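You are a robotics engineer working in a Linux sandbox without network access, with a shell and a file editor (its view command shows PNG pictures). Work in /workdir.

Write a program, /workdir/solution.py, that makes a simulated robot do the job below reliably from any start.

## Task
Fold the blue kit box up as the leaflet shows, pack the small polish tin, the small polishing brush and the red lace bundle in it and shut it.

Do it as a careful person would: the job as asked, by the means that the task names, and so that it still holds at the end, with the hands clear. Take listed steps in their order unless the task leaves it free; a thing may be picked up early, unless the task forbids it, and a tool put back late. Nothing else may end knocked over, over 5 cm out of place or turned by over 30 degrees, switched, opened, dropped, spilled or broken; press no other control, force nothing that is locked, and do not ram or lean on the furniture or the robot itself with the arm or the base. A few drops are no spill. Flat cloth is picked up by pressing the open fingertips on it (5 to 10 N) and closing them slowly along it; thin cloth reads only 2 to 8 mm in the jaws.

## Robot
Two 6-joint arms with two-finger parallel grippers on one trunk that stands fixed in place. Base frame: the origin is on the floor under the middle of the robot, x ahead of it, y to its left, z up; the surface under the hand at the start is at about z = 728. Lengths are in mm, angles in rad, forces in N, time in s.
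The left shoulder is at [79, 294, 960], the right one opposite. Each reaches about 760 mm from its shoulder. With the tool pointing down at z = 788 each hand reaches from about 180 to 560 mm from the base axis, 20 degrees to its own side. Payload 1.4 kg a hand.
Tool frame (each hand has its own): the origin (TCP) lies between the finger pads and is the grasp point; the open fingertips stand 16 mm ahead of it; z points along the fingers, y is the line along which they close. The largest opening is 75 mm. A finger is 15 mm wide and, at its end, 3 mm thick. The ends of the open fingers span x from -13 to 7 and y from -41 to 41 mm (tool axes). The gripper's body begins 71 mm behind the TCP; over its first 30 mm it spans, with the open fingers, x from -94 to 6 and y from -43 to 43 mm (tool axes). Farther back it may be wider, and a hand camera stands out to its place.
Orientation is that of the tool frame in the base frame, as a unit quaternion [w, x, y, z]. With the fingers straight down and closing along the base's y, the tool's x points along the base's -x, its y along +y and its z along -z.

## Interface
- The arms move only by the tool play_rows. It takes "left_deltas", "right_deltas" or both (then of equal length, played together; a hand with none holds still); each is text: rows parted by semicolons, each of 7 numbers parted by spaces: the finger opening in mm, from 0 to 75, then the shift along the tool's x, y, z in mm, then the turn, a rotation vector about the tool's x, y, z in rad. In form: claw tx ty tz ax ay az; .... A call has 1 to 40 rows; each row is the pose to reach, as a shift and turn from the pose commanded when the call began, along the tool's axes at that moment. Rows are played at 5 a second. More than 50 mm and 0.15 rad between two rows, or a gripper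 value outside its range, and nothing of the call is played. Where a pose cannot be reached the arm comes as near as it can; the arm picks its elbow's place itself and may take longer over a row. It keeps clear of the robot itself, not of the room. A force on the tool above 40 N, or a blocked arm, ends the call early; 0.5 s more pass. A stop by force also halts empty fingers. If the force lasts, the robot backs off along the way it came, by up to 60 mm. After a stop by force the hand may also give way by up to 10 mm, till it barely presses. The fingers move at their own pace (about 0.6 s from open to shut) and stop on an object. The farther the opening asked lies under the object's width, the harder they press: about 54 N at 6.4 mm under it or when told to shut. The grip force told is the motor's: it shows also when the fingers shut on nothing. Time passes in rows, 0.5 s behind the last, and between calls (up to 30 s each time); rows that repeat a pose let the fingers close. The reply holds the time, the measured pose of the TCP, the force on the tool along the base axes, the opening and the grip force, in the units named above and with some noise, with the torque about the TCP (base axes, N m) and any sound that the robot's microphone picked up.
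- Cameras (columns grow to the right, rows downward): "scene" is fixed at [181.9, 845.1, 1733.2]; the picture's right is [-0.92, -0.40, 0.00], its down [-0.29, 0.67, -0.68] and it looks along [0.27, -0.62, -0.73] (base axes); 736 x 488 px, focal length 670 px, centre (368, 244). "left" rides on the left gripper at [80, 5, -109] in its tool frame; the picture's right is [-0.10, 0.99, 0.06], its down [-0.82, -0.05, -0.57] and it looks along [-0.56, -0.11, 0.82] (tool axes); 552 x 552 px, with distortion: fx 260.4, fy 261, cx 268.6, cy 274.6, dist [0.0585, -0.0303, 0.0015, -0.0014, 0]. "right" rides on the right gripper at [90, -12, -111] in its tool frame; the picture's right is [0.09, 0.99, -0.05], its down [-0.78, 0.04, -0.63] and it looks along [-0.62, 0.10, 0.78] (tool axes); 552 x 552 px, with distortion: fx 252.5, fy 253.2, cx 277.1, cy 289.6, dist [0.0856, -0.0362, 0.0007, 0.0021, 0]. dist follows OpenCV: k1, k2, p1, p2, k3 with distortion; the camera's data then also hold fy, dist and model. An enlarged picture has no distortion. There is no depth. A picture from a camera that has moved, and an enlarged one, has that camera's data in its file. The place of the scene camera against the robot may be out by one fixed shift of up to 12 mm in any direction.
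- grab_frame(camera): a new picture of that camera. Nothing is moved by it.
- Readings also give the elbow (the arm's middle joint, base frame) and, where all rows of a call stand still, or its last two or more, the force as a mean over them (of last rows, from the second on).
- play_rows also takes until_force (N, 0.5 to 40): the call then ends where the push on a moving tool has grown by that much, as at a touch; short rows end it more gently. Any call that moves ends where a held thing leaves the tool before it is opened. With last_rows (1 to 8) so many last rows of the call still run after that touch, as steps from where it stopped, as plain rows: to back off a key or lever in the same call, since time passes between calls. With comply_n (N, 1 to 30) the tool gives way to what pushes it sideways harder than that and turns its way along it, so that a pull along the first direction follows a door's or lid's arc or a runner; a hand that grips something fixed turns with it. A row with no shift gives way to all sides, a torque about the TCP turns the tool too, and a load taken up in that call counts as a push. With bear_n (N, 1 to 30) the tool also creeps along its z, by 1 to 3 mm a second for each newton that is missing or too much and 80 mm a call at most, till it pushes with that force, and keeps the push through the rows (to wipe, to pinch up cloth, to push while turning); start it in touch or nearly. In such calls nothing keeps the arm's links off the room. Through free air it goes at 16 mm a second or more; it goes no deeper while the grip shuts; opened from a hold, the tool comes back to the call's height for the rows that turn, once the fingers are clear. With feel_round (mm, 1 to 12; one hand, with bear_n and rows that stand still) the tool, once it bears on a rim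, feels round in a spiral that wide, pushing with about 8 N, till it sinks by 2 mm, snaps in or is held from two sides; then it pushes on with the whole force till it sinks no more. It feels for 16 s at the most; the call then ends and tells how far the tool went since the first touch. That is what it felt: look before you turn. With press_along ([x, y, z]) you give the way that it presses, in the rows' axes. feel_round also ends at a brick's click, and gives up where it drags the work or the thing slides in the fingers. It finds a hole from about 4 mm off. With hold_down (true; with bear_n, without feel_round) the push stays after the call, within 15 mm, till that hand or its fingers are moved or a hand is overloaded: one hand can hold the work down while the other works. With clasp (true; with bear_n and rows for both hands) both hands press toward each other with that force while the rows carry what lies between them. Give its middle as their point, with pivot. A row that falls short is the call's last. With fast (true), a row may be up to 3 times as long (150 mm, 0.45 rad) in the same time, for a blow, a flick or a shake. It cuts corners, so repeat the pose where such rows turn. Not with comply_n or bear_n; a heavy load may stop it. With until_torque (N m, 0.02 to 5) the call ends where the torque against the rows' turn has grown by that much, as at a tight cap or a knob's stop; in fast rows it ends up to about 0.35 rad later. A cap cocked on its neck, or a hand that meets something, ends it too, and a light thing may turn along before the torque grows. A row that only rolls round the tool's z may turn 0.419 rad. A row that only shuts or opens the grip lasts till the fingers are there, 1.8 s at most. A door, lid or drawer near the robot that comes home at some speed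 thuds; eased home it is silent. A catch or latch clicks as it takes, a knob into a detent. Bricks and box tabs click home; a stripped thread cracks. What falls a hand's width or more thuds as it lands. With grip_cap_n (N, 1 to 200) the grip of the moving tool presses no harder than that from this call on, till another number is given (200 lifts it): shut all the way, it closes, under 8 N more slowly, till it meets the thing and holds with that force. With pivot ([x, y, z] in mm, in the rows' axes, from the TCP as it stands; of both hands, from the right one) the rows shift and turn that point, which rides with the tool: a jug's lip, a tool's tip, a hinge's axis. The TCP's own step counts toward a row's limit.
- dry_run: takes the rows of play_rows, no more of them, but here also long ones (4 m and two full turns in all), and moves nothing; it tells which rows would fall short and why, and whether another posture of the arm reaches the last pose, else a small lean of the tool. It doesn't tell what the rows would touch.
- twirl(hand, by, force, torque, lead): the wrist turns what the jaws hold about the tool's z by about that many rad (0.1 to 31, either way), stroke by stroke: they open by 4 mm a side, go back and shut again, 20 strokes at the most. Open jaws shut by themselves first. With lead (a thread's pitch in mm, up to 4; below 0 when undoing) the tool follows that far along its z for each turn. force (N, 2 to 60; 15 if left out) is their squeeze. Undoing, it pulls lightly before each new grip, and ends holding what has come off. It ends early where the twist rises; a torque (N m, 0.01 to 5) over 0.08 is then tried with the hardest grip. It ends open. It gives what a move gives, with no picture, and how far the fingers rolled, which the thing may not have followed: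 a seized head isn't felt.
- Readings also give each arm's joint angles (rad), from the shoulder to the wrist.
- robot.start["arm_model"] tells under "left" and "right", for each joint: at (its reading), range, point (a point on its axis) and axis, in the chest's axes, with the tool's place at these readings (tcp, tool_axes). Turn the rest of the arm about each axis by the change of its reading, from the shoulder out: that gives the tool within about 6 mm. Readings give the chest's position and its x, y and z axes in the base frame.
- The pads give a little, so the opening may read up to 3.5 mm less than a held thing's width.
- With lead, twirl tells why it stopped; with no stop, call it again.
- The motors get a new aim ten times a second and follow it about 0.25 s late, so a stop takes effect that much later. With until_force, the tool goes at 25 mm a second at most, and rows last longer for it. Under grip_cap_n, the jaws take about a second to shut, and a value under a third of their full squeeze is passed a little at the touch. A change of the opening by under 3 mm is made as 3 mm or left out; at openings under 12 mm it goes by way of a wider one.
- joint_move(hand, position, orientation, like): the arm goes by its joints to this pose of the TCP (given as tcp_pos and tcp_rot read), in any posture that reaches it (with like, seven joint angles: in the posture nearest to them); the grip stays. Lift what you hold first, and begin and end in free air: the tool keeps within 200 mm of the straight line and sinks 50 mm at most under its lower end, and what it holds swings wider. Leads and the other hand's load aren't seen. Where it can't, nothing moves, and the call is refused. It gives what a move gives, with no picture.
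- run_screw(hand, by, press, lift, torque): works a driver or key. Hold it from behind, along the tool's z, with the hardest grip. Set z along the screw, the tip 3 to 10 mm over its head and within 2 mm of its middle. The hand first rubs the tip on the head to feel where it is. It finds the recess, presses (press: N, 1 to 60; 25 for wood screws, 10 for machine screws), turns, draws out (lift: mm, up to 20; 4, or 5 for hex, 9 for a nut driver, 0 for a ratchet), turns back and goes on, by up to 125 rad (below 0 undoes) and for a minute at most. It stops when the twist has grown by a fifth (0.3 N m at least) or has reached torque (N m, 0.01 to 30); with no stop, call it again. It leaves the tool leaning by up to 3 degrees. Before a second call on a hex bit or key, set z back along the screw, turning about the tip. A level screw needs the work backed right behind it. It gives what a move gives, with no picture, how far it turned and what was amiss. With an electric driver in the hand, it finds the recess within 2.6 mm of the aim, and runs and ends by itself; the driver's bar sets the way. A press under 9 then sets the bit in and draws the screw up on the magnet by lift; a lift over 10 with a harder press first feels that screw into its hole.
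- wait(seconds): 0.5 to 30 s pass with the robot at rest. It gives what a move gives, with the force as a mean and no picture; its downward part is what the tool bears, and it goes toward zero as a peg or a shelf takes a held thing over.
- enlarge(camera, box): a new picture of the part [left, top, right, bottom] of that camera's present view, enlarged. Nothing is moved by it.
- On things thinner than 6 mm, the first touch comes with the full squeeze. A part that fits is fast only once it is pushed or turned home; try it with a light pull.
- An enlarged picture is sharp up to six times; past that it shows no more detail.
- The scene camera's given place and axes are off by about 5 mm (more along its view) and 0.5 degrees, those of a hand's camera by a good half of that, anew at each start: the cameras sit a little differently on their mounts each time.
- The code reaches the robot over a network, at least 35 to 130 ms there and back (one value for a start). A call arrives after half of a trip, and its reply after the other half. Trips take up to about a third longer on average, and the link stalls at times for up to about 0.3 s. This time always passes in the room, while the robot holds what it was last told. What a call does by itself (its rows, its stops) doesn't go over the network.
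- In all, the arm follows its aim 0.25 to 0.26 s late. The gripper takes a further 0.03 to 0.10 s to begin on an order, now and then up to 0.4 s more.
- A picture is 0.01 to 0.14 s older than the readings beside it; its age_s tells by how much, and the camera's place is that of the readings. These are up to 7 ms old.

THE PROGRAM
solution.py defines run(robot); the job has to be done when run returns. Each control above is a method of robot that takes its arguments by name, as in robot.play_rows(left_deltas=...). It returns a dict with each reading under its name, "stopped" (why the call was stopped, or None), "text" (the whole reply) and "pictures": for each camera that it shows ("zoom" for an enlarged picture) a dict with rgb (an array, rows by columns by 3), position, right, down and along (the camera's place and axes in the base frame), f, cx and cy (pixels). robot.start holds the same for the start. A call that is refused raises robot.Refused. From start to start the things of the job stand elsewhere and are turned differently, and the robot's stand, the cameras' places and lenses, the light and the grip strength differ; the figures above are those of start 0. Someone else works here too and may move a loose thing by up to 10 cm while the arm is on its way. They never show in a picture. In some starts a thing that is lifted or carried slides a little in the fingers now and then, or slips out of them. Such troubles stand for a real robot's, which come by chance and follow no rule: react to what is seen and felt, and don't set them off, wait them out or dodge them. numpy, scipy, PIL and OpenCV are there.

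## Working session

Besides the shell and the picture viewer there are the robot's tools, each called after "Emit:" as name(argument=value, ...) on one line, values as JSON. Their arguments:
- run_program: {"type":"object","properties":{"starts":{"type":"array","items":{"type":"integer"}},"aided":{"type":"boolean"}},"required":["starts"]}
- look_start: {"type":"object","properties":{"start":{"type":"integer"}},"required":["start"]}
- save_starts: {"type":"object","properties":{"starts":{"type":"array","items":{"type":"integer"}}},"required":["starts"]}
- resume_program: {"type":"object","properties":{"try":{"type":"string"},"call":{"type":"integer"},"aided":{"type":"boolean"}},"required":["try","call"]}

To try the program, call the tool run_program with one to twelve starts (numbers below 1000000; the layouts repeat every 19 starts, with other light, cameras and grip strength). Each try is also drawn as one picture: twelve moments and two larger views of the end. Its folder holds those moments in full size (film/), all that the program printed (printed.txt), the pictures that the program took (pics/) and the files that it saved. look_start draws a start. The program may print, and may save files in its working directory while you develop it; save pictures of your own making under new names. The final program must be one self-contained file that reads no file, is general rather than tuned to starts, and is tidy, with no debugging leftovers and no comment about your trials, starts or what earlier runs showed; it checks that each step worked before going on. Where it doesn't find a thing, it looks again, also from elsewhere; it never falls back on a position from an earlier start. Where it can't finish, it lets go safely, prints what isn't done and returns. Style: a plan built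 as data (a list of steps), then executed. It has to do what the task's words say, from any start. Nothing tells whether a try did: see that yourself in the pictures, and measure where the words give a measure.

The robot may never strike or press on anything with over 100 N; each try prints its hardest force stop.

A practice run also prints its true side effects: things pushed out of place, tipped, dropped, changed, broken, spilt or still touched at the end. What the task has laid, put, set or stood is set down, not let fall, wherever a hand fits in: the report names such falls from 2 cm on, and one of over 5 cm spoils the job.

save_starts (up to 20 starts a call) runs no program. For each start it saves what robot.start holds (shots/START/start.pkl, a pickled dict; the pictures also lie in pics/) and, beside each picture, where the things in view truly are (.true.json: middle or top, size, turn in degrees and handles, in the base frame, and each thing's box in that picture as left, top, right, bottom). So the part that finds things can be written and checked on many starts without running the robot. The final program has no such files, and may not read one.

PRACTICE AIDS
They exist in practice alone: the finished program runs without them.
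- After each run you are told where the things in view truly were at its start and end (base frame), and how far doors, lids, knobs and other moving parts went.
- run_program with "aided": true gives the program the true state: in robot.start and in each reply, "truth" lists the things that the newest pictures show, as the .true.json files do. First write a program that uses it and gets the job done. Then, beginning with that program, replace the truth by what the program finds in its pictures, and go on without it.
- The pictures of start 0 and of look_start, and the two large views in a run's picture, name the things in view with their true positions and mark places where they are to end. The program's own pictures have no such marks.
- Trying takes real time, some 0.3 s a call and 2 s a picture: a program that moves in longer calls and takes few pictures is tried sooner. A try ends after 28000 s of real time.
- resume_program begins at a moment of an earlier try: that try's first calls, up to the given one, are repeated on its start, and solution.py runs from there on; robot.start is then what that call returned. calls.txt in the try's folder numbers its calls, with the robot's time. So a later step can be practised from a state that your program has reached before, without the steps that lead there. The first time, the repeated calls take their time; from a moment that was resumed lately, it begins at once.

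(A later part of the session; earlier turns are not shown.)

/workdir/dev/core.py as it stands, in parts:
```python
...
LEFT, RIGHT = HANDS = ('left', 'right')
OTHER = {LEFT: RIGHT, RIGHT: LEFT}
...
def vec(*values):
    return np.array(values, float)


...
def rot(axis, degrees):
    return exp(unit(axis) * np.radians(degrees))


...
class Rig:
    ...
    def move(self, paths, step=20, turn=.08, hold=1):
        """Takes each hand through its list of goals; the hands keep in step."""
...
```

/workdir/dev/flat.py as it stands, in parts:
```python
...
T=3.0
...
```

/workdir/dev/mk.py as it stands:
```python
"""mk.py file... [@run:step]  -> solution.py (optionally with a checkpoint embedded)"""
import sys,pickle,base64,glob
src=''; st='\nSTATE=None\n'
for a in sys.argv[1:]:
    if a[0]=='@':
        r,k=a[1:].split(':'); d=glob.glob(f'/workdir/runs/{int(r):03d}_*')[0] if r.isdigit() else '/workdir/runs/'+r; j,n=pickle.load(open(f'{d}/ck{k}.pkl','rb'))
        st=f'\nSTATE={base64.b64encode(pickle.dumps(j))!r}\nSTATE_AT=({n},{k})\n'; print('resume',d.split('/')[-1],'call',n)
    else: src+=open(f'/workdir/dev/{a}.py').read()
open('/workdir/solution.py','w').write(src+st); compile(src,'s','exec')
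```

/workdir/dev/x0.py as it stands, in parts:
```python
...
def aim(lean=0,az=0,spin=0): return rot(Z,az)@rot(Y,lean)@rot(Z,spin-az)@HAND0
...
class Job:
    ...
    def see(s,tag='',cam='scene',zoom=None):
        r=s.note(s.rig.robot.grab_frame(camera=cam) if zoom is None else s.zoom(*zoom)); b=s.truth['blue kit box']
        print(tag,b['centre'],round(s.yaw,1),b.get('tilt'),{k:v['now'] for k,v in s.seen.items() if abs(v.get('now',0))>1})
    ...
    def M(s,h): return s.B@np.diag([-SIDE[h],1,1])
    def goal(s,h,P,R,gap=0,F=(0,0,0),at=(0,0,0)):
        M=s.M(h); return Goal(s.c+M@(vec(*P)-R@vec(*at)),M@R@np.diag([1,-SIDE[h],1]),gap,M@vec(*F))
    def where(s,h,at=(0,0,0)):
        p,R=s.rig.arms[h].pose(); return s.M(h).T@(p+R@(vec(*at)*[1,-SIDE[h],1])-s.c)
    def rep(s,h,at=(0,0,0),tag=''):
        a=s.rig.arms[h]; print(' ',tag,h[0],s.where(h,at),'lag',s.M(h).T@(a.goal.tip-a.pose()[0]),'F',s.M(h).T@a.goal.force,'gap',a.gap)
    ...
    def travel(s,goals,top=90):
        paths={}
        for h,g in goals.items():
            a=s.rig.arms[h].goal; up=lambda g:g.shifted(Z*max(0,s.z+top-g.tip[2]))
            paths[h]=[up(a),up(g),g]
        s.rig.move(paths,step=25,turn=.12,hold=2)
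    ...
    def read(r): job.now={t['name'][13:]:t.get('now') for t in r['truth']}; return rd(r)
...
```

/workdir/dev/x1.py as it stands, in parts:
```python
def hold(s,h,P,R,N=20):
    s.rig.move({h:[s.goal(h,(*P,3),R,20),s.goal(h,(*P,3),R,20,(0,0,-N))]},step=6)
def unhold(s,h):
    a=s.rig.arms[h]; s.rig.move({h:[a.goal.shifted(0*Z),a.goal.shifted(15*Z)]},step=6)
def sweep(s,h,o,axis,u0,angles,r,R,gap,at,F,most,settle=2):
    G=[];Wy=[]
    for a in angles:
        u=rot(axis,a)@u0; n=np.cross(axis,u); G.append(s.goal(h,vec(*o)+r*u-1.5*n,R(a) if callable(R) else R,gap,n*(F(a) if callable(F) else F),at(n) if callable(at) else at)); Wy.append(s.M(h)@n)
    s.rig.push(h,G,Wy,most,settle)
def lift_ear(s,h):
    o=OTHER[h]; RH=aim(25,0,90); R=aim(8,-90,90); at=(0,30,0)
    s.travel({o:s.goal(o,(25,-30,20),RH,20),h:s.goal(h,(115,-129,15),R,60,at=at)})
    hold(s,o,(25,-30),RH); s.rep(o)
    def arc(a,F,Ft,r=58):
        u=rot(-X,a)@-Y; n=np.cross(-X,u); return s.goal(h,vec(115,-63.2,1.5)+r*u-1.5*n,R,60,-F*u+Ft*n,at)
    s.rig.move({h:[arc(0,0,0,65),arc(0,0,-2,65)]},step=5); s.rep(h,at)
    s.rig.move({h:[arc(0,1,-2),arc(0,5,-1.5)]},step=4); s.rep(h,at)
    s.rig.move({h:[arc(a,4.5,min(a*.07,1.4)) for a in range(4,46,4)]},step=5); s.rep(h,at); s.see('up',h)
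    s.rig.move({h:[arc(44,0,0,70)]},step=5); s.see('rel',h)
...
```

Emit:
resume_program(try="017_start6", call=15, aided=true)

```text
start 6: the program ran to its end; ended at 149 s after 96 calls; force stops 0; side effects: kit box is still touched; picture: runs/019_start6/film.png
truly, at the start (base frame, mm): blue kit box middle [394.0, 36.0, 741.0], turned -90.0 degrees; small polish tin middle [453.0, 265.0, 749.0], turned 18.0 degrees; blue kit box inside top [396.0, 36.0, 742.0], turned -90.0 degrees; small polishing brush middle [353.0, 343.0, 750.0], turned 163.0 degrees; red lace bundle middle [319.0, -270.0, 748.0], turned -14.0 degrees; blue kit box right front ear middle [302.0, -83.0, 741.0], turned to -0.0 degrees (shut 90.0, open 0.0); blue kit box wall top middle [279.0, 37.0, 741.0], turned to -0.0 degrees (shut 90.0, open 0.0); blue kit box inner wall middle [254.0, 37.0, 741.0], turned to 0.0 degrees (shut 90.0, open 0.0); blue kit box front wall middle [305.0, 36.0, 741.0], turned to -0.0 degrees (shut 90.0, open 0.0); blue kit box left front ear middle [303.0, 155.0, 741.0], turned to -0.0 degrees (shut 90.0, open 0.0); blue kit box right side middle [393.0, -83.0, 741.0], turned to 0.0 degrees (shut 90.0, open 0.0); blue kit box left side middle [395.0, 155.0, 741.0], turned to 0.0 degrees (shut 90.0, open 0.0); blue kit box left back ear middle [484.0, 154.0, 741.0], turned to 0.0 degrees (shut 90.0, open 0.0); blue kit box right back ear middle [482.0, -84.0, 741.0], turned to 0.0 degrees (shut 90.0, open 0.0); blue kit box back wall middle [483.0, 35.0, 741.0], turned to -0.0 degrees (shut 90.0, open 0.0); blue kit box left lid wing middle [571.0, 143.0, 741.0], turned to 0.0 degrees (shut 90.0, open 0.0)
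truly, at the end (base frame, mm): blue kit box middle [397.0, 37.0, 741.0], turned -89.0 degrees; small polish tin middle [453.0, 265.0, 749.0], turned 18.0 degrees; blue kit box inside top [399.0, 37.0, 742.0], turned -89.0 degrees; red lace bundle middle [319.0, -270.0, 748.0], turned -14.0 degrees; blue kit box right front ear middle [308.0, -84.0, 749.0], turned to 16.2 degrees (shut 90.0, open 0.0); blue kit box front wall middle [308.0, 35.0, 741.0], turned to 0.0 degrees (shut 90.0, open 0.0); blue kit box wall top middle [282.0, 35.0, 741.0], turned to -0.0 degrees (shut 90.0, open 0.0); blue kit box left side middle [395.0, 156.0, 741.0], turned to 0.0 degrees (shut 90.0, open 0.0); blue kit box inner wall middle [256.0, 34.0, 741.0], turned to -0.0 degrees (shut 90.0, open 0.0); blue kit box left front ear middle [303.0, 154.0, 741.0], turned to 0.0 degrees (shut 90.0, open 0.0); blue kit box right side middle [399.0, -82.0, 741.0], turned to 0.5 degrees (shut 90.0, open 0.0); blue kit box back wall middle [486.0, 38.0, 741.0], turned to 0.0 degrees (shut 90.0, open 0.0); blue kit box left back ear middle [484.0, 157.0, 741.0], turned to 0.0 degrees (shut 90.0, open 0.0); blue kit box right back ear middle [487.0, -81.0, 741.0], turned to 0.0 degrees (shut 90.0, open 0.0); blue kit box lid middle [570.0, 39.0, 741.0], turned to -0.0 degrees (shut 90.0, open 0.0); blue kit box left lid wing middle [571.0, 148.0, 741.0], turned to -0.0 degrees (shut 90.0, open 0.0)
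truly, parts that move: blue kit box right front ear turns from 90 (shut) to 0 (open) degrees: -0 at the start, -0 to 33 on the way, 16.2 at the end; blue kit box wall top turns from 90 (shut) to 0 (open) degrees: -0 at the start, -0 to -0 on the way, -0 at the end; blue kit box inner wall turns from 90 (shut) to 0 (open) degrees: 0 at the start, 0 to 0 on the way, -0 at the end; blue kit box front wall turns from 90 (shut) to 0 (open) degrees: -0 at the start, -0 to -0 on the way, 0 at the end; blue kit box left front ear turns from 90 (shut) to 0 (open) degrees: -0 at the start, -0 to -0 on the way, 0 at the end; blue kit box right side turns from 90 (shut) to 0 (open) degrees: 0 at the start, 0 to 0.7 on the way, 0.5 at the end; blue kit box left side turns from 90 (shut) to 0 (open) degrees: 0 at the start, 0 to 0 on the way, 0 at the end; blue kit box left back ear turns from 90 (shut) to 0 (open) degrees: 0 at the start, 0 to 0 on the way, 0 at the end
## 1 ear_test right
8 60 2.5 [ 115.4 -120.1    0.9] 0:1.4/1.4 4:1.6/1.9 11:1.6/2.2 -0:6.3/15.3 
4 60 3.5 [ 116.4 -119.7    0.6] 0:2.2/1.3 5:1.9/1.5 5:2.4/2.0 1:8.6/14.9 
0 0 3 [ 112.3 -118.7    0.8] 0:2.7/0.5 6:3.4/1.5 12:3.0/1.6 18:3.6/2.3 18:3.6/2.2 18:3.6/2.2 18:3.6/2.2 18:3.6/2.2 18:3.6/2.2 
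0 0 5 [ 114.8 -117.4    0.6] 4:4.2/-2.8 11:4.8/-1.8 16:5.3/-1.2 22:5.1/-1.0 22:5.1/-1.1 22:5.1/-1.1 22:5.1/-1.1 22:5.3/-0.9 22:5.3/-0.9 
0 0 8 [ 112.6 -116.     0.7] 9:6.8/-6.9 15:7.7/-5.8 20:7.8/-5.1 29:9.1/-3.5 29:9.1/-3.1 29:9.1/-3.1 29:9.3/-3.0 29:9.3/-3.0 29:9.3/-3.0 
5 0 5 [ 115.  -114.4    1.4] 12:7.9/-8.8 20:9.3/-7.3 27:10.2/-5.8 33:10.8/-4.9 33:10.8/-4.9 33:10.8/-4.9 33:10.8/-4.9 33:10.8/-4.9 33:10.8/-4.9 
-10 0 5 [ 104.4 -113.7    9.2] 19:7.3/-7.3 19:7.7/-6.8 23:7.8/-6.1 29:8.6/-5.1 29:8.6/-5.2 29:8.6/-5.2 29:8.6/-5.2 29:8.6/-5.2 29:8.6/-5.2 
-15 0 5 [ 104.8 -110.8   16.7] 16:8.2/3.3 16:8.0/3.3 16:8.1/4.3 17:8.2/4.2 17:8.3/4.8 17:8.3/4.8 17:8.3/4.8 17:8.3/4.8 17:8.3/4.8
```

```bash
cd /workdir/dev; cat > x2.py <<'EOF'
def side_test(s,h):
    o=OTHER[h]; RH=aim(25,0,90)
    s.travel({o:s.goal(o,(25,0,20),RH,20),h:s.goal(h,(152,0,30),aim(0,0,0),0)})
    hold(s,o,(25,0),RH,28)
    for lean,N,D,up in((0,8,5,0),(0,11,8,0),(0,8,2,4),(-4,8,2,0)):
        s.see(cam=h); at=(0,3,0)
        g=lambda x,l,N,D,z=0: s.goal(h,(x,0,z+6*np.sin(np.radians(max(l,0)))),aim(l,0,0),0,(-N,0,-D),at)
        s.rig.move({h:[g(148,lean,0,0,15),g(148,lean,0,0),g(146,lean,0,1)]},step=5)
        s.rig.move({h:[g(141,lean,2,1),g(140,lean,4,1)]},step=4); print(lean,N,D,up,s.where(h,at),end=' ')
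        for l,z in ((lean,0),(lean,0),(lean,up),(lean,up),(3,up),(6,up),(10,up),(15,up),(20,up),(30,0),(40,0)):
            s.rig.move({h:[g(139,l,N,D if not z else 0,z)]},step=5,hold=2); e=s.now['right side']; d=s.where(h,at); print('%d>%.1f:%.1f/%.1f'%(l,e,d[0],d[2]),end=' ')
            if e>14 or d[0]<134: break
        print()
        s.rig.move({h:[g(140,l,0,0),g(148,l,0,0,3)]},step=5)
PLAN=[PLAN[0],(side_test,RIGHT)]
EOF
python3 mk.py core flat x0 x1 x2 @17:1
```

```text
resume 017_start6 call 15
```

Emit:
resume_program(try="017_start6", call=15, aided=true)

```text
start 6: the program ran to its end; ended at 120 s after 62 calls; force stops 0; side effects: kit box is still touched; picture: runs/020_start6/film.png
truly, at the start (base frame, mm): blue kit box middle [394.0, 36.0, 741.0], turned -90.0 degrees; small polish tin middle [453.0, 265.0, 749.0], turned 18.0 degrees; blue kit box inside top [396.0, 36.0, 742.0], turned -90.0 degrees; small polishing brush middle [353.0, 343.0, 750.0], turned 163.0 degrees; red lace bundle middle [319.0, -270.0, 748.0], turned -14.0 degrees; blue kit box right front ear middle [302.0, -83.0, 741.0], turned to -0.0 degrees (shut 90.0, open 0.0); blue kit box wall top middle [279.0, 37.0, 741.0], turned to -0.0 degrees (shut 90.0, open 0.0); blue kit box inner wall middle [254.0, 37.0, 741.0], turned to 0.0 degrees (shut 90.0, open 0.0); blue kit box front wall middle [305.0, 36.0, 741.0], turned to -0.0 degrees (shut 90.0, open 0.0); blue kit box left front ear middle [303.0, 155.0, 741.0], turned to -0.0 degrees (shut 90.0, open 0.0); blue kit box right side middle [393.0, -83.0, 741.0], turned to 0.0 degrees (shut 90.0, open 0.0); blue kit box left side middle [395.0, 155.0, 741.0], turned to 0.0 degrees (shut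 90.0, open 0.0); blue kit box left back ear middle [484.0, 154.0, 741.0], turned to 0.0 degrees (shut 90.0, open 0.0); blue kit box right back ear middle [482.0, -84.0, 741.0], turned to 0.0 degrees (shut 90.0, open 0.0); blue kit box back wall middle [483.0, 35.0, 741.0], turned to -0.0 degrees (shut 90.0, open 0.0); blue kit box left lid wing middle [571.0, 143.0, 741.0], turned to 0.0 degrees (shut 90.0, open 0.0)
truly, at the end (base frame, mm): blue kit box middle [395.0, 36.0, 741.0], turned -90.0 degrees; small polish tin middle [453.0, 265.0, 749.0], turned 18.0 degrees; blue kit box inside top [396.0, 36.0, 742.0], turned -90.0 degrees; small polishing brush middle [353.0, 343.0, 750.0], turned 163.0 degrees; red lace bundle middle [319.0, -270.0, 748.0], turned -14.0 degrees; blue kit box right side middle [394.0, -83.0, 741.0], turned to 1.0 degrees (shut 90.0, open 0.0); blue kit box left side middle [395.0, 155.0, 741.0], turned to 0.0 degrees (shut 90.0, open 0.0); blue kit box front wall middle [305.0, 37.0, 741.0], turned to -0.0 degrees (shut 90.0, open 0.0); blue kit box back wall middle [484.0, 36.0, 741.0], turned to 0.0 degrees (shut 90.0, open 0.0); blue kit box right front ear middle [302.0, -82.0, 741.0], turned to 0.0 degrees (shut 90.0, open 0.0); blue kit box right back ear middle [482.0, -83.0, 741.0], turned to 0.0 degrees (shut 90.0, open 0.0); blue kit box wall top middle [279.0, 37.0, 741.0], turned to -0.0 degrees (shut 90.0, open 0.0); blue kit box left back ear middle [484.0, 155.0, 741.0], turned to 0.0 degrees (shut 90.0, open 0.0); blue kit box left front ear middle [304.0, 156.0, 741.0], turned to -0.0 degrees (shut 90.0, open 0.0); blue kit box inner wall middle [254.0, 37.0, 741.0], turned to -0.0 degrees (shut 90.0, open 0.0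); blue kit box lid middle [568.0, 35.0, 741.0], turned to -0.0 degrees (shut 90.0, open 0.0)
truly, parts that move: blue kit box right front ear turns from 90 (shut) to 0 (open) degrees: -0 at the start, -0 to -0 on the way, 0 at the end; blue kit box wall top turns from 90 (shut) to 0 (open) degrees: -0 at the start, -0 to -0 on the way, -0 at the end; blue kit box inner wall turns from 90 (shut) to 0 (open) degrees: 0 at the start, 0 to 0 on the way, -0 at the end; blue kit box front wall turns from 90 (shut) to 0 (open) degrees: -0 at the start, -0 to -0 on the way, -0 at the end; blue kit box left front ear turns from 90 (shut) to 0 (open) degrees: -0 at the start, -0 to -0 on the way, -0 at the end; blue kit box right side turns from 90 (shut) to 0 (open) degrees: 0 at the start, 0 to 3.6 on the way, 1 at the end; blue kit box left side turns from 90 (shut) to 0 (open) degrees: 0 at the start, 0 to 0 on the way, 0 at the end; blue kit box left back ear turns from 90 (shut) to 0 (open) degrees: 0 at the start, 0 to 0 on the way, 0 at the end
## 1 side_test right
 [394.0, 36.0, 741.0] -90.6 0 {}
0 8 5 0 [138.5  -0.7   0.3] 0>-0.0:137.3/-0.0 0>-0.0:137.3/-0.0 0>-0.0:137.3/-0.0 0>-0.0:137.3/-0.0 3>0.0:135.8/0.9 6>0.2:136.3/1.2 10>0.4:136.3/1.4 15>0.6:136.3/1.8 20>0.8:136.5/2.1 30>1.2:137.4/3.1 40>1.2:137.8/3.5 
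 [394.0, 36.0, 741.0] -90.6 0 {'right side': 1.2}
0 11 8 0 [138.4  -1.3   0.5] 0>1.1:135.9/0.3 0>1.1:135.9/0.3 0>1.1:135.9/0.3 0>1.1:135.9/0.3 3>1.1:135.1/0.2 6>1.3:135.0/0.7 10>1.4:135.4/1.1 15>1.8:135.3/1.8 20>2.1:135.5/2.3 30>2.7:136.8/3.2 40>2.3:137.7/3.0 
 [394.0, 36.0, 741.0] -90.6 0 {'right side': 1.3}
0 8 2 4 [138.3   1.8   1.4] 0>0.1:136.9/0.6 0>0.1:136.9/0.6 0>3.0:136.3/3.3 0>3.0:136.3/3.3 3>3.2:135.6/4.0 6>3.0:135.4/3.4 10>2.9:135.6/3.5 15>2.2:135.6/3.3 20>2.2:135.4/3.9 30>2.4:136.4/4.0 40>3.6:136.6/4.1 
 [394.0, 36.0, 741.0] -90.6 0 {}
-4 8 2 0 [137.6  -2.7   0.8] -4>0.7:136.8/0.7 -4>0.7:136.8/0.7 -4>0.7:136.8/0.7 -4>0.7:136.8/0.7 3>1.1:135.2/1.3 6>1.2:135.6/1.0 10>1.5:135.2/1.8 15>1.9:135.3/2.3 20>2.2:135.9/3.1 30>2.9:136.5/3.3 40>3.5:137.1/4.0
```

```bash
cd /workdir/dev; cat > x2.py <<'EOF'
def side_test(s,h):
    o=OTHER[h]; RH=aim(25,0,90)
    s.travel({o:s.goal(o,(25,0,20),RH,20),h:s.goal(h,(152,0,30),aim(0,0,0),0)})
    hold(s,o,(25,0),RH,28)
    for lean,N,top in((0,6,18),(0,10,18),(8,8,18),(-8,8,18),(0,8,40)):
        s.see(cam=h); at=(0,1.5,0); R=aim(lean,0,0)
        def arc(a,F,Ft,r=45):
            u=rot(-Y,a)@X; n=np.cross(-Y,u); return s.goal(h,vec(96.5,0,1.5)+(r-.35*F)*u-1.5*n,R,0,-F*u+Ft*n,at)
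        s.rig.move({h:[arc(20,0,0,55),arc(0,0,0,51),arc(0,0,-1,50)]},step=5)
        s.rig.move({h:[arc(0,2,-1),arc(0,4,-1.5)]},step=4); s.rig.move({h:[arc(0,N,-4)]},step=4); print(lean,N,s.where(h,at),end=' ')
        for a in [0,*range(6,top+1,6),top,top,top]:
            s.rig.move({h:[arc(a,N,min(a*.24,4.9))]},step=5,hold=0); e=s.now['right side']; d=rot(Y,e)@(s.where(h,at)-[96.5,0,1.5]); print('%.0f:%.1f/%.1f'%(e,45-d[0],d[2]+1.5),end=' ')
            if a>10 and e<2: break
        print()
        s.rig.move({h:[arc(0,0,0),arc(0,0,0,53)] if e>2 else [arc(18,0,0)]},step=5)
    s.see(cam=h)
PLAN=[PLAN[0],(side_test,RIGHT)]
EOF
python3 mk.py core flat x0 x1 x2 @17:1
```

```text
resume 017_start6 call 15
```

Emit:
resume_program(try="017_start6", call=15, aided=true)

```text
start 6: the program ran to its end; ended at 102 s after 66 calls; force stops 0; side effects: kit box is still touched; kit box right side is still touched; picture: runs/021_start6/film.png
truly, at the start (base frame, mm): blue kit box middle [394.0, 36.0, 741.0], turned -90.0 degrees; small polish tin middle [453.0, 265.0, 749.0], turned 18.0 degrees; blue kit box inside top [396.0, 36.0, 742.0], turned -90.0 degrees; small polishing brush middle [353.0, 343.0, 750.0], turned 163.0 degrees; red lace bundle middle [319.0, -270.0, 748.0], turned -14.0 degrees; blue kit box right front ear middle [302.0, -83.0, 741.0], turned to -0.0 degrees (shut 90.0, open 0.0); blue kit box wall top middle [279.0, 37.0, 741.0], turned to -0.0 degrees (shut 90.0, open 0.0); blue kit box inner wall middle [254.0, 37.0, 741.0], turned to 0.0 degrees (shut 90.0, open 0.0); blue kit box front wall middle [305.0, 36.0, 741.0], turned to -0.0 degrees (shut 90.0, open 0.0); blue kit box left front ear middle [303.0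, 155.0, 741.0], turned to -0.0 degrees (shut 90.0, open 0.0); blue kit box right side middle [393.0, -83.0, 741.0], turned to 0.0 degrees (shut 90.0, open 0.0); blue kit box left side middle [395.0, 155.0, 741.0], turned to 0.0 degrees (shut 90.0, open 0.0); blue kit box left back ear middle [484.0, 154.0, 741.0], turned to 0.0 degrees (shut 90.0, open 0.0); blue kit box right back ear middle [482.0, -84.0, 741.0], turned to 0.0 degrees (shut 90.0, open 0.0); blue kit box back wall middle [483.0, 35.0, 741.0], turned to -0.0 degrees (shut 90.0, open 0.0); blue kit box left lid wing middle [571.0, 143.0, 741.0], turned to 0.0 degrees (shut 90.0, open 0.0)
truly, at the end (base frame, mm): blue kit box middle [395.0, 37.0, 741.0], turned -90.0 degrees; small polish tin middle [453.0, 265.0, 749.0], turned 18.0 degrees; blue kit box inside top [396.0, 37.0, 742.0], turned -90.0 degrees; small polishing brush middle [353.0, 343.0, 750.0], turned 163.0 degrees; red lace bundle middle [319.0, -270.0, 748.0], turned -14.0 degrees; blue kit box right side middle [394.0, -82.0, 741.0], turned to 0.3 degrees (shut 90.0, open 0.0); blue kit box left side middle [395.0, 156.0, 741.0], turned to 0.0 degrees (shut 90.0, open 0.0); blue kit box right back ear middle [483.0, -83.0, 741.0], turned to 0.0 degrees (shut 90.0, open 0.0); blue kit box right front ear middle [302.0, -82.0, 741.0], turned to 0.0 degrees (shut 90.0, open 0.0); blue kit box front wall middle [305.0, 37.0, 741.0], turned to -0.0 degrees (shut 90.0, open 0.0); blue kit box back wall middle [484.0, 36.0, 741.0], turned to 0.0 degrees (shut 90.0, open 0.0); blue kit box wall top middle [279.0, 37.0, 741.0], turned to -0.0 degrees (shut 90.0, open 0.0); blue kit box left back ear middle [484.0, 155.0, 741.0], turned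 to 0.0 degrees (shut 90.0, open 0.0); blue kit box left front ear middle [303.0, 156.0, 741.0], turned to -0.0 degrees (shut 90.0, open 0.0); blue kit box inner wall middle [254.0, 37.0, 741.0], turned to -0.0 degrees (shut 90.0, open 0.0); blue kit box lid middle [568.0, 36.0, 741.0], turned to -0.0 degrees (shut 90.0, open 0.0)
truly, parts that move: blue kit box right front ear turns from 90 (shut) to 0 (open) degrees: -0 at the start, -0 to -0 on the way, 0 at the end; blue kit box wall top turns from 90 (shut) to 0 (open) degrees: -0 at the start, -0 to -0 on the way, -0 at the end; blue kit box inner wall turns from 90 (shut) to 0 (open) degrees: 0 at the start, 0 to 0 on the way, -0 at the end; blue kit box front wall turns from 90 (shut) to 0 (open) degrees: -0 at the start, -0 to -0 on the way, -0 at the end; blue kit box left front ear turns from 90 (shut) to 0 (open) degrees: -0 at the start, -0 to -0 on the way, -0 at the end; blue kit box right side turns from 90 (shut) to 0 (open) degrees: 0 at the start, 0 to 31 on the way, 0.3 at the end; blue kit box left side turns from 90 (shut) to 0 (open) degrees: 0 at the start, 0 to 0 on the way, 0 at the end; blue kit box left back ear turns from 90 (shut) to 0 (open) degrees: 0 at the start, 0 to 0 on the way, 0 at the end
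## 1 side_test right
 [394.0, 36.0, 741.0] -90.6 0 {}
0 6 [139.   -0.4   0.1] -0:2.3/0.9 1:2.3/1.3 7:2.8/1.2 12:3.1/2.1 12:3.1/2.1 12:3.1/2.1 12:3.1/2.1 
 [394.0, 36.0, 741.0] -90.6 0 {}
0 10 [137.3  -0.7   0.9] -0:3.5/0.6 0:4.4/1.5 7:4.3/2.2 10:5.0/2.2 10:4.8/2.2 10:4.8/2.2 10:4.8/2.2 
 [394.0, 36.0, 741.0] -90.6 0 {'right side': 1.2}
8 8 [138.   -2.9   1.2] 1:3.5/0.4 3:3.6/1.3 8:4.1/1.9 12:3.8/1.9 12:3.8/2.6 12:3.8/2.5 12:3.8/2.5 
 [394.0, 36.0, 741.0] -90.6 0 {'right side': 1.2}
-8 8 [137.8  -0.4  -0. ] 1:3.3/-0.2 3:3.9/0.3 8:3.9/1.0 13:4.2/1.1 13:4.2/1.1 13:4.2/1.1 13:4.2/1.1 
 [395.0, 37.0, 741.0] -90.6 0 {}
0 8 [138.4  -2.    0.2] -0:3.1/1.0 3:3.4/1.1 8:3.2/2.0 12:3.4/2.1 16:3.6/2.7 18:3.8/2.5 24:3.6/3.3 30:3.9/4.1 31:3.6/4.1 10:63.1/40.1 
 [395.0, 37.0, 741.0] -90.0 0 {}
```

```bash
cd /workdir/dev
python3 - <<'EOF'
s=open('x1.py').read()
s=s[:s.index('def lift_ear')]+'''def lift_side(s,h,N=10):
    o=OTHER[h]; RH=aim(25,0,90); at=(0,1.5,0)
    s.travel({o:s.goal(o,(30,0,20),RH,20),h:s.goal(h,(150,0,25),aim(0,0,0),0)})
    hold(s,o,(30,0),RH,28)
    def arc(a,F,Ft,r=45):
        u=rot(-Y,a)@X; n=np.cross(-Y,u); return s.goal(h,vec(96.5,0,1.5)+(r-.35*F)*u-1.5*n,aim(-a*.5,0,0),0,-F*u+Ft*n,at)
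    s.rig.move({h:[arc(0,0,0,52),arc(0,0,-1,50)]},step=5)
    s.rig.move({h:[arc(0,2,-1),arc(0,4,-1.5)]},step=4); s.rig.move({h:[arc(0,N,-4)]},step=4); print(s.where(h,at),end=' ')
    for a in range(0,45,6):
        s.rig.move({h:[arc(a,N,min(a*.24,4.9))]},step=5,hold=0); e=s.now.get(h+' side',-1); d=rot(Y,e)@(s.where(h,at)-[96.5,0,1.5]); print('%.0f:%.1f/%.1f'%(e,45-d[0],d[2]+1.5),end=' ')
        if d[0]<35: break
    else: s.rig.move({h:[arc(30,N*.7,2.5),arc(18,2,0),arc(18,0,0,55)]},step=5)
    s.see('rel',h)
def side(s,h):
    R=aim(45,0,0); at=(0,-15,0); gap=30
    s.rig.move({h:[s.goal(h,(150,0,40),aim(20,0,0),gap,at=at),s.goal(h,(150,0,8),R,gap,at=at)]},turn=.12)
    s.rig.move({h:[s.goal(h,(148,0,2),R,gap,(0,0,-.5),at),s.goal(h,(130,0,2),R,gap,(-1,0,-.5),at)]},step=5); s.rep(h,at,s.now.get(h+' side'))
    sweep(s,h,(96.5,0,1.5),-Y,X,(12,30,50,70,90,104,114),32,R,gap,at,6,14); s.rep(h,at,s.now.get(h+' side'))
    s.rig.move({h:[s.goal(h,(96.5,0,34),R,gap,(-1,0,0),at),s.goal(h,(105,0,38),R,gap,at=at),s.goal(h,(115,0,65),R,gap,at=at)]},step=5); s.see('rel',h)
    unhold(s,OTHER[h])
PLAN=[(Job.calibrate,),(lift_side,RIGHT),(side,RIGHT),(lift_side,LEFT),(side,LEFT)]
'''
open('x1.py','w').write(s)
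EOF
python3 mk.py core flat x0 x1
```

```text
(no output)
```

Emit:
run_program(starts=[6,29], aided=true)

```text
start 6: the program ran to its end; ended at 115 s after 73 calls; force stops 0; side effects: none; picture: runs/022_start6/film.png
truly, at the start (base frame, mm): blue kit box middle [394.0, 36.0, 741.0], turned -90.0 degrees; small polish tin middle [453.0, 265.0, 749.0], turned 18.0 degrees; blue kit box inside top [396.0, 36.0, 742.0], turned -90.0 degrees; small polishing brush middle [353.0, 343.0, 750.0], turned 163.0 degrees; red lace bundle middle [319.0, -270.0, 748.0], turned -14.0 degrees; blue kit box right front ear middle [302.0, -83.0, 741.0], turned to -0.0 degrees (shut 90.0, open 0.0); blue kit box wall top middle [279.0, 37.0, 741.0], turned to -0.0 degrees (shut 90.0, open 0.0); blue kit box inner wall middle [254.0, 37.0, 741.0], turned to 0.0 degrees (shut 90.0, open 0.0); blue kit box front wall middle [305.0, 36.0, 741.0], turned to -0.0 degrees (shut 90.0, open 0.0); blue kit box left front ear middle [303.0, 155.0, 741.0], turned to -0.0 degrees (shut 90.0, open 0.0); blue kit box right side middle [393.0, -83.0, 741.0], turned to 0.0 degrees (shut 90.0, open 0.0); blue kit box left side middle [395.0, 155.0, 741.0], turned to 0.0 degrees (shut 90.0, open 0.0); blue kit box left back ear middle [484.0, 154.0, 741.0], turned to 0.0 degrees (shut 90.0, open 0.0); blue kit box right back ear middle [482.0, -84.0, 741.0], turned to 0.0 degrees (shut 90.0, open 0.0); blue kit box back wall middle [483.0, 35.0, 741.0], turned to -0.0 degrees (shut 90.0, open 0.0); blue kit box left lid wing middle [571.0, 143.0, 741.0], turned to 0.0 degrees (shut 90.0, open 0.0)
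truly, at the end (base frame, mm): blue kit box middle [395.0, 36.0, 741.0], turned -90.0 degrees; small polish tin middle [453.0, 265.0, 749.0], turned 18.0 degrees; blue kit box inside top [396.0, 36.0, 742.0], turned -90.0 degrees; small polishing brush middle [353.0, 343.0, 750.0], turned 163.0 degrees; red lace bundle middle [319.0, -270.0, 748.0], turned -14.0 degrees; blue kit box left side middle [395.0, 143.0, 761.0], turned to 62.7 degrees (shut 90.0, open 0.0); blue kit box right side middle [394.0, -71.0, 761.0], turned to 62.1 degrees (shut 90.0, open 0.0); blue kit box back wall middle [484.0, 35.0, 741.0], turned to 0.0 degrees (shut 90.0, open 0.0); blue kit box front wall middle [305.0, 36.0, 741.0], turned to 0.0 degrees (shut 90.0, open 0.0); blue kit box left back ear middle [484.0, 142.0, 761.0], turned to 0.0 degrees (shut 90.0, open 0.0); blue kit box left front ear middle [304.0, 143.0, 761.0], turned to 0.0 degrees (shut 90.0, open 0.0); blue kit box right back ear middle [483.0, -72.0, 761.0], turned to 0.0 degrees (shut 90.0, open 0.0); blue kit box right front ear middle [302.0, -71.0, 761.0], turned to 0.0 degrees (shut 90.0, open 0.0); blue kit box wall top middle [279.0, 36.0, 741.0], turned to -0.0 degrees (shut 90.0, open 0.0); blue kit box inner wall middle [254.0, 37.0, 741.0], turned to -0.0 degrees (shut 90.0, open 0.0); blue kit box lid middle [568.0, 34.0, 741.0], turned to -0.0 degrees (shut 90.0, open 0.0)
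truly, parts that move: blue kit box right front ear turns from 90 (shut) to 0 (open) degrees: -0 at the start, -0 to -0 on the way, 0 at the end; blue kit box wall top turns from 90 (shut) to 0 (open) degrees: -0 at the start, -0 to -0 on the way, -0 at the end; blue kit box inner wall turns from 90 (shut) to 0 (open) degrees: 0 at the start, 0 to 0 on the way, -0 at the end; blue kit box front wall turns from 90 (shut) to 0 (open) degrees: -0 at the start, -0 to -0 on the way, 0 at the end; blue kit box left front ear turns from 90 (shut) to 0 (open) degrees: -0 at the start, -0 to -0 on the way, 0 at the end; blue kit box right side turns from 90 (shut) to 0 (open) degrees: 0 at the start, 0 to 114.7 on the way, 62.1 at the end; blue kit box left side turns from 90 (shut) to 0 (open) degrees: 0 at the start, 0 to 116.6 on the way, 62.7 at the end; blue kit box left back ear turns from 90 (shut) to 0 (open) degrees: 0 at the start, 0 to 0 on the way, 0 at the end
## 0 calibrate
cal left [0.5 1.  0.7 0.2 0.6] [[ 5.7 16.9 10.9 11.2  8.2 11.7]
 [ 2.9 21.5 12.4 13.3 10.6 11.8]]
cal right [0.1 0.2 0.2 0.3 0.2] [[ 5.3 20.2 12.7 11.7 11.5  9.9]
 [ 4.9 22.6 16.9 10.9 10.5  9.3]]
## 1 lift_side right
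[137.9  -0.1   0.3] -0:4.1/1.0 6:4.2/0.7 12:4.4/1.1 18:5.2/1.7 27:4.9/2.0 33:5.1/2.1 40:5.0/3.3 46:5.1/2.7 rel [394.0, 36.0, 741.0] -90.6 0 {'right side': 16.9}
## 2 side right
  16.9 r [130.1   1.3   2.8] lag [-0.2 -1.2 -0.9] F [-1.  -0.  -0.5] gap 30.0
  114.7 r [81.8  1.5 33.7] lag [ 3.  -1.5 -2.4] F [-4.1 -0.5 -0.9] gap 30.0
rel [394.0, 36.0, 741.0] -90.6 0 {'right side': 62.1}
## 3 lift_side left
[139.4   0.9   0.4] -0:2.1/0.3 6:3.1/1.0 12:3.3/1.6 18:3.7/1.9 26:3.7/1.7 32:3.3/2.3 35:3.5/2.4 40:3.7/2.8 rel [395.0, 36.0, 741.0] -90.6 0 {'left side': 13.9, 'right side': 62.1}
## 4 side left
  14.8 l [131.8  -0.    2.1] lag [-1.8 -0.  -0.1] F [-1.   0.  -0.5] gap 30.0
  116.6 l [83.1  1.7 31.1] lag [ 1.8 -1.7  0.2] F [-4.1  0.1 -1.2] gap 30.0
rel [395.0, 36.0, 741.0] -90.6 0 {'left side': 62.7, 'right side': 62.1}

start 29: the program ran to its end; ended at 114 s after 73 calls; force stops 0; side effects: none; picture: runs/022_start29/film.png
truly, at the start (base frame, mm): blue kit box middle [398.0, -43.0, 724.0], turned -88.0 degrees; small polish tin middle [404.0, 162.0, 732.0], turned 103.0 degrees; blue kit box inside top [399.0, -42.0, 725.0], turned -88.0 degrees; small polishing brush middle [288.0, 236.0, 733.0], turned -15.0 degrees; red lace bundle middle [400.0, -222.0, 731.0], turned -138.0 degrees; blue kit box front wall middle [308.0, -46.0, 724.0], turned to -0.0 degrees (shut 90.0, open 0.0); blue kit box wall top middle [283.0, -48.0, 724.0], turned to -0.0 degrees (shut 90.0, open 0.0); blue kit box inner wall middle [257.0, -49.0, 724.0], turned to 0.0 degrees (shut 90.0, open 0.0); blue kit box right front ear middle [311.0, -165.0, 724.0], turned to -0.0 degrees (shut 90.0, open 0.0); blue kit box right side middle [403.0, -162.0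, 724.0], turned to 0.0 degrees (shut 90.0, open 0.0); blue kit box left front ear middle [301.0, 72.0, 724.0], turned to -0.0 degrees (shut 90.0, open 0.0); blue kit box back wall middle [487.0, -39.0, 724.0], turned to -0.0 degrees (shut 90.0, open 0.0); blue kit box left side middle [392.0, 77.0, 724.0], turned to 0.0 degrees (shut 90.0, open 0.0); blue kit box right back ear middle [491.0, -157.0, 724.0], turned to 0.0 degrees (shut 90.0, open 0.0); blue kit box left back ear middle [481.0, 80.0, 724.0], turned to 0.0 degrees (shut 90.0, open 0.0); blue kit box lid middle [571.0, -35.0, 724.0], turned to -0.0 degrees (shut 90.0, open 0.0)
truly, at the end (base frame, mm): blue kit box middle [398.0, -43.0, 724.0], turned -88.0 degrees; small polish tin middle [404.0, 162.0, 732.0], turned 103.0 degrees; blue kit box inside top [400.0, -43.0, 726.0], turned -88.0 degrees; small polishing brush middle [288.0, 236.0, 733.0], turned -15.0 degrees; red lace bundle middle [399.0, -234.0, 731.0], turned -157.0 degrees; blue kit box left side middle [393.0, 64.0, 744.0], turned to 61.7 degrees (shut 90.0, open 0.0); blue kit box right side middle [403.0, -149.0, 744.0], turned to 63.2 degrees (shut 90.0, open 0.0); blue kit box front wall middle [309.0, -47.0, 724.0], turned to 0.0 degrees (shut 90.0, open 0.0); blue kit box back wall middle [487.0, -39.0, 724.0], turned to 0.0 degrees (shut 90.0, open 0.0); blue kit box left back ear middle [482.0, 68.0, 744.0], turned to 0.0 degrees (shut 90.0, open 0.0); blue kit box left front ear middle [302.0, 60.0, 744.0], turned to 0.0 degrees (shut 90.0, open 0.0); blue kit box right back ear middle [491.0, -145.0, 744.0], turned to 0.0 degrees (shut 90.0, open 0.0); blue kit box right front ear middle [311.0, -153.0, 744.0], turned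 to 0.0 degrees (shut 90.0, open 0.0); blue kit box wall top middle [283.0, -48.0, 724.0], turned to -0.0 degrees (shut 90.0, open 0.0); blue kit box inner wall middle [258.0, -49.0, 724.0], turned to -0.0 degrees (shut 90.0, open 0.0); blue kit box lid middle [571.0, -35.0, 724.0], turned to -0.0 degrees (shut 90.0, open 0.0)
truly, parts that move: blue kit box front wall turns from 90 (shut) to 0 (open) degrees: -0 at the start, -0 to -0 on the way, 0 at the end; blue kit box wall top turns from 90 (shut) to 0 (open) degrees: -0 at the start, -0 to -0 on the way, -0 at the end; blue kit box inner wall turns from 90 (shut) to 0 (open) degrees: 0 at the start, 0 to 0 on the way, -0 at the end; blue kit box right front ear turns from 90 (shut) to 0 (open) degrees: -0 at the start, -0 to -0 on the way, 0 at the end; blue kit box right side turns from 90 (shut) to 0 (open) degrees: 0 at the start, 0 to 116.8 on the way, 63.2 at the end; blue kit box left front ear turns from 90 (shut) to 0 (open) degrees: -0 at the start, -0 to -0 on the way, 0 at the end; blue kit box back wall turns from 90 (shut) to 0 (open) degrees: -0 at the start, -0 to -0 on the way, 0 at the end; blue kit box left side turns from 90 (shut) to 0 (open) degrees: 0 at the start, 0 to 113.9 on the way, 61.7 at the end
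## 0 calibrate
cal left [0.7 0.2 0.1 0.3 0.2] [[ 4.8 21.2 10.7 12.8 10.4  9.9]
 [ 4.5 22.9 18.1 14.3 12.3 11.8]]
cal right [0.3 0.4 1.  0.3 0.2] [[ 5.1 19.6 11.  12.4 11.  11.1]
 [ 5.1 22.1 15.5 12.9  9.7 13.4]]
## 1 lift_side right
[138.5  -2.3   1.3] 0:3.0/1.8 4:3.9/2.2 9:3.3/2.2 16:4.4/2.8 22:3.8/2.7 27:4.3/3.7 32:4.5/3.5 36:4.1/4.0 rel [398.0, -42.0, 724.0] -87.7 0 {'right side': 13.4}
## 2 side right
  15.8 r [131.8   1.3   3.8] lag [-1.9 -1.4 -1.8] F [-1.   0.  -0.5] gap 30.0
  116.8 r [85.2  0.8 30. ] lag [-0.2 -0.7  1.4] F [-4.5  0.1 -0.9] gap 30.2
rel [398.0, -42.0, 724.0] -87.7 0 {'right side': 63.2}
## 3 lift_side left
[137.7  -0.8   1.2] -0:3.9/1.2 5:4.4/1.4 10:5.0/2.3 16:5.2/3.1 24:5.0/2.6 28:4.7/3.3 32:4.7/2.9 38:4.7/4.2 rel [398.0, -43.0, 724.0] -87.7 0 {'left side': 11.8, 'right side': 63.2}
## 4 side left
  13.7 l [131.3   0.7   2.1] lag [-1.4 -0.9 -0.1] F [-1.  -0.  -0.5] gap 30.0
  113.9 l [83.9 -1.2 30.5] lag [0.9 1.2 0.8] F [-3.6 -0.2 -1. ] gap 30.2
rel [398.0, -43.0, 724.0] -87.7 0 {'left side': 61.7, 'right side': 63.2}
```

```bash
cd /workdir/dev; cat > x2.py <<'EOF'
def over(s,h):
    o=OTHER[h]; RH=aim(25,0,90); at=(0,1.5,0); R=lambda a:aim(np.clip(160-a,0,45),0,0)
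    hold(s,o,(30,0),RH,25)
    for top,t in ((114,0),(114,0),(114,10),(114,30),(130,0),(145,0),(160,0),(175,0)):
        s.rig.move({h:[s.goal(h,(135,0,60),R(0)),s.goal(h,(130,0,25),R(0))]})
        sweep(s,h,(96.5,0,1.5),-Y,X,[*range(70,top,20),top],34,R,0,at,4.5,14,1); e=s.now[h+' side']
        if t: s.rig.read(s.rig.robot.wait(seconds=t))
        a=s.rig.arms[h]; print(top,t,e,s.now[h+' side'],'F',s.M(h).T@a.goal.force,s.where(h),end=' ')
        s.rig.move({h:[s.goal(h,vec(96.5,0,1.5)+36*rot(-Y,b)@X,R(b)) for b in range(top-10,45,-12)]},step=5); print('rest',s.now[h+' side'])
    s.rig.read(s.rig.robot.wait(seconds=30)); print(s.now[h+' side'])
PLAN=PLAN[:3]+[(over,RIGHT)]
EOF
python3 mk.py core flat x0 x1 x2 @022_start6:3
```

```text
resume 022_start6 call 44
```

Emit:
resume_program(try="022_start6", call=44, aided=true)

```text
start 6: the program ran to its end; ended at 249 s after 66 calls; force stops 0; side effects: kit box is still touched; picture: runs/023_start6/film.png
truly, at the start (base frame, mm): blue kit box middle [394.0, 36.0, 741.0], turned -90.0 degrees; small polish tin middle [453.0, 265.0, 749.0], turned 18.0 degrees; blue kit box inside top [396.0, 36.0, 742.0], turned -90.0 degrees; small polishing brush middle [353.0, 343.0, 750.0], turned 163.0 degrees; red lace bundle middle [319.0, -270.0, 748.0], turned -14.0 degrees; blue kit box right front ear middle [302.0, -83.0, 741.0], turned to -0.0 degrees (shut 90.0, open 0.0); blue kit box wall top middle [279.0, 37.0, 741.0], turned to -0.0 degrees (shut 90.0, open 0.0); blue kit box inner wall middle [254.0, 37.0, 741.0], turned to 0.0 degrees (shut 90.0, open 0.0); blue kit box front wall middle [305.0, 36.0, 741.0], turned to -0.0 degrees (shut 90.0, open 0.0); blue kit box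 left front ear middle [303.0, 155.0, 741.0], turned to -0.0 degrees (shut 90.0, open 0.0); blue kit box right side middle [393.0, -83.0, 741.0], turned to 0.0 degrees (shut 90.0, open 0.0); blue kit box left side middle [395.0, 155.0, 741.0], turned to 0.0 degrees (shut 90.0, open 0.0); blue kit box left back ear middle [484.0, 154.0, 741.0], turned to 0.0 degrees (shut 90.0, open 0.0); blue kit box right back ear middle [482.0, -84.0, 741.0], turned to 0.0 degrees (shut 90.0, open 0.0); blue kit box back wall middle [483.0, 35.0, 741.0], turned to -0.0 degrees (shut 90.0, open 0.0); blue kit box left lid wing middle [571.0, 143.0, 741.0], turned to 0.0 degrees (shut 90.0, open 0.0)
truly, at the end (base frame, mm): blue kit box middle [395.0, 36.0, 741.0], turned -90.0 degrees; small polish tin middle [453.0, 265.0, 749.0], turned 18.0 degrees; blue kit box inside top [397.0, 36.0, 742.0], turned -90.0 degrees; small polishing brush middle [353.0, 343.0, 750.0], turned 163.0 degrees; red lace bundle middle [319.0, -270.0, 748.0], turned -14.0 degrees; blue kit box right side middle [394.0, -63.0, 763.0], turned to 83.3 degrees (shut 90.0, open 0.0); blue kit box left side middle [396.0, 155.0, 741.0], turned to 0.0 degrees (shut 90.0, open 0.0); blue kit box right front ear middle [303.0, -65.0, 763.0], turned to -5.3 degrees (shut 90.0, open 0.0); blue kit box back wall middle [484.0, 36.0, 741.0], turned to 0.0 degrees (shut 90.0, open 0.0); blue kit box front wall middle [306.0, 37.0, 741.0], turned to -0.0 degrees (shut 90.0, open 0.0); blue kit box right back ear middle [483.0, -66.0, 763.0], turned to -5.3 degrees (shut 90.0, open 0.0); blue kit box left back ear middle [484.0, 155.0, 741.0], turned to 0.0 degrees (shut 90.0, open 0.0); blue kit box wall top middle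 [280.0, 37.0, 741.0], turned to -0.0 degrees (shut 90.0, open 0.0); blue kit box left front ear middle [304.0, 156.0, 741.0], turned to 0.0 degrees (shut 90.0, open 0.0); blue kit box inner wall middle [254.0, 37.0, 741.0], turned to -0.0 degrees (shut 90.0, open 0.0); blue kit box lid middle [568.0, 35.0, 741.0], turned to -0.0 degrees (shut 90.0, open 0.0)
truly, parts that move: blue kit box right front ear turns from 90 (shut) to 0 (open) degrees: -0 at the start, -16.8 to -0 on the way, -5.3 at the end; blue kit box wall top turns from 90 (shut) to 0 (open) degrees: -0 at the start, -0 to -0 on the way, -0 at the end; blue kit box inner wall turns from 90 (shut) to 0 (open) degrees: 0 at the start, 0 to 0 on the way, -0 at the end; blue kit box front wall turns from 90 (shut) to 0 (open) degrees: -0 at the start, -0 to -0 on the way, -0 at the end; blue kit box left front ear turns from 90 (shut) to 0 (open) degrees: -0 at the start, -0 to -0 on the way, 0 at the end; blue kit box right side turns from 90 (shut) to 0 (open) degrees: 0 at the start, 0 to 142.4 on the way, 83.3 at the end; blue kit box left side turns from 90 (shut) to 0 (open) degrees: 0 at the start, 0 to 0 on the way, 0 at the end; blue kit box left back ear turns from 90 (shut) to 0 (open) degrees: 0 at the start, 0 to 0 on the way, 0 at the end
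## 3 over right
114 0 111.6 111.6 F [-3.5 -0.2 -1.6] [86.   0.9 31.3] rest 62.8
114 0 111.7 111.7 F [-2.4 -0.1 -0.8] [85.8  1.1 31.2] rest 63.4
114 10 111.6 111.6 F [-2.6 -0.1 -1.2] [85.5  0.8 32.2] rest 64.5
114 30 111.6 112.0 F [-2.8 -0.2 -1.1] [85.8  0.8 30.4] rest 64.9
130 0 127.8 127.8 F [-1.8 -0.3 -1.6] [76.4  1.1 28.6] rest 71.4
145 0 134.7 134.7 F [-2.3 -0.2 -2.4] [75.1 -0.6 23.6] rest 76.8
160 0 137.6 137.6 F [-2.6 -0.  -4.7] [74.8 -2.7 20.6] rest 80.5
175 0 142.4 142.4 F [-2.8  0.2 -9.1] [74.3 -4.3 17.2] rest 83.3
83.3
```

```bash
cd /workdir/dev
cat > x2.py <<'EOF'
def over(s,h):
    o=OTHER[h]; RH=aim(25,0,90); at=(0,1.5,0); R=lambda a:aim(np.clip(170-a,15,45),0,0)
    s.travel({o:s.goal(o,(30,0,20),RH,20),h:s.goal(h,(135,0,60),R(0))})
    hold(s,o,(30,0),RH,25)
    for top,t in ((146,5),(152,5),(158,5),(164,5)):
        s.rig.move({h:[s.goal(h,(135,0,60),R(0)),s.goal(h,(130,0,28),R(0))]})
        sweep(s,h,(96.5,0,1.5),-Y,X,[70,90,110,128,138,top],36,R,0,at,lambda a:4 if a<130 else 9,25,4); e=s.now[h+' side']
        if t: s.rig.read(s.rig.robot.wait(seconds=t))
        a=s.rig.arms[h]; print(top,t,e,s.now[h+' side'],s.now.get(h+' front ear'),'F',s.M(h).T@a.goal.force,s.where(h),end=' ')
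        s.rig.move({h:[s.goal(h,vec(96.5,0,1.5)+38*rot(-Y,b)@X,R(b)) for b in range(top-10,45,-12)]},step=5); print('rest',s.now[h+' side'],s.now.get(h+' front ear'))
        if s.now[h+' side']>91: break
    unhold(s,o)
PLAN=PLAN+[(over,RIGHT),(over,LEFT)]
EOF
python3 mk.py core flat x0 x1 x2 @022_start6:5
```

```text
resume 022_start6 call 73
```

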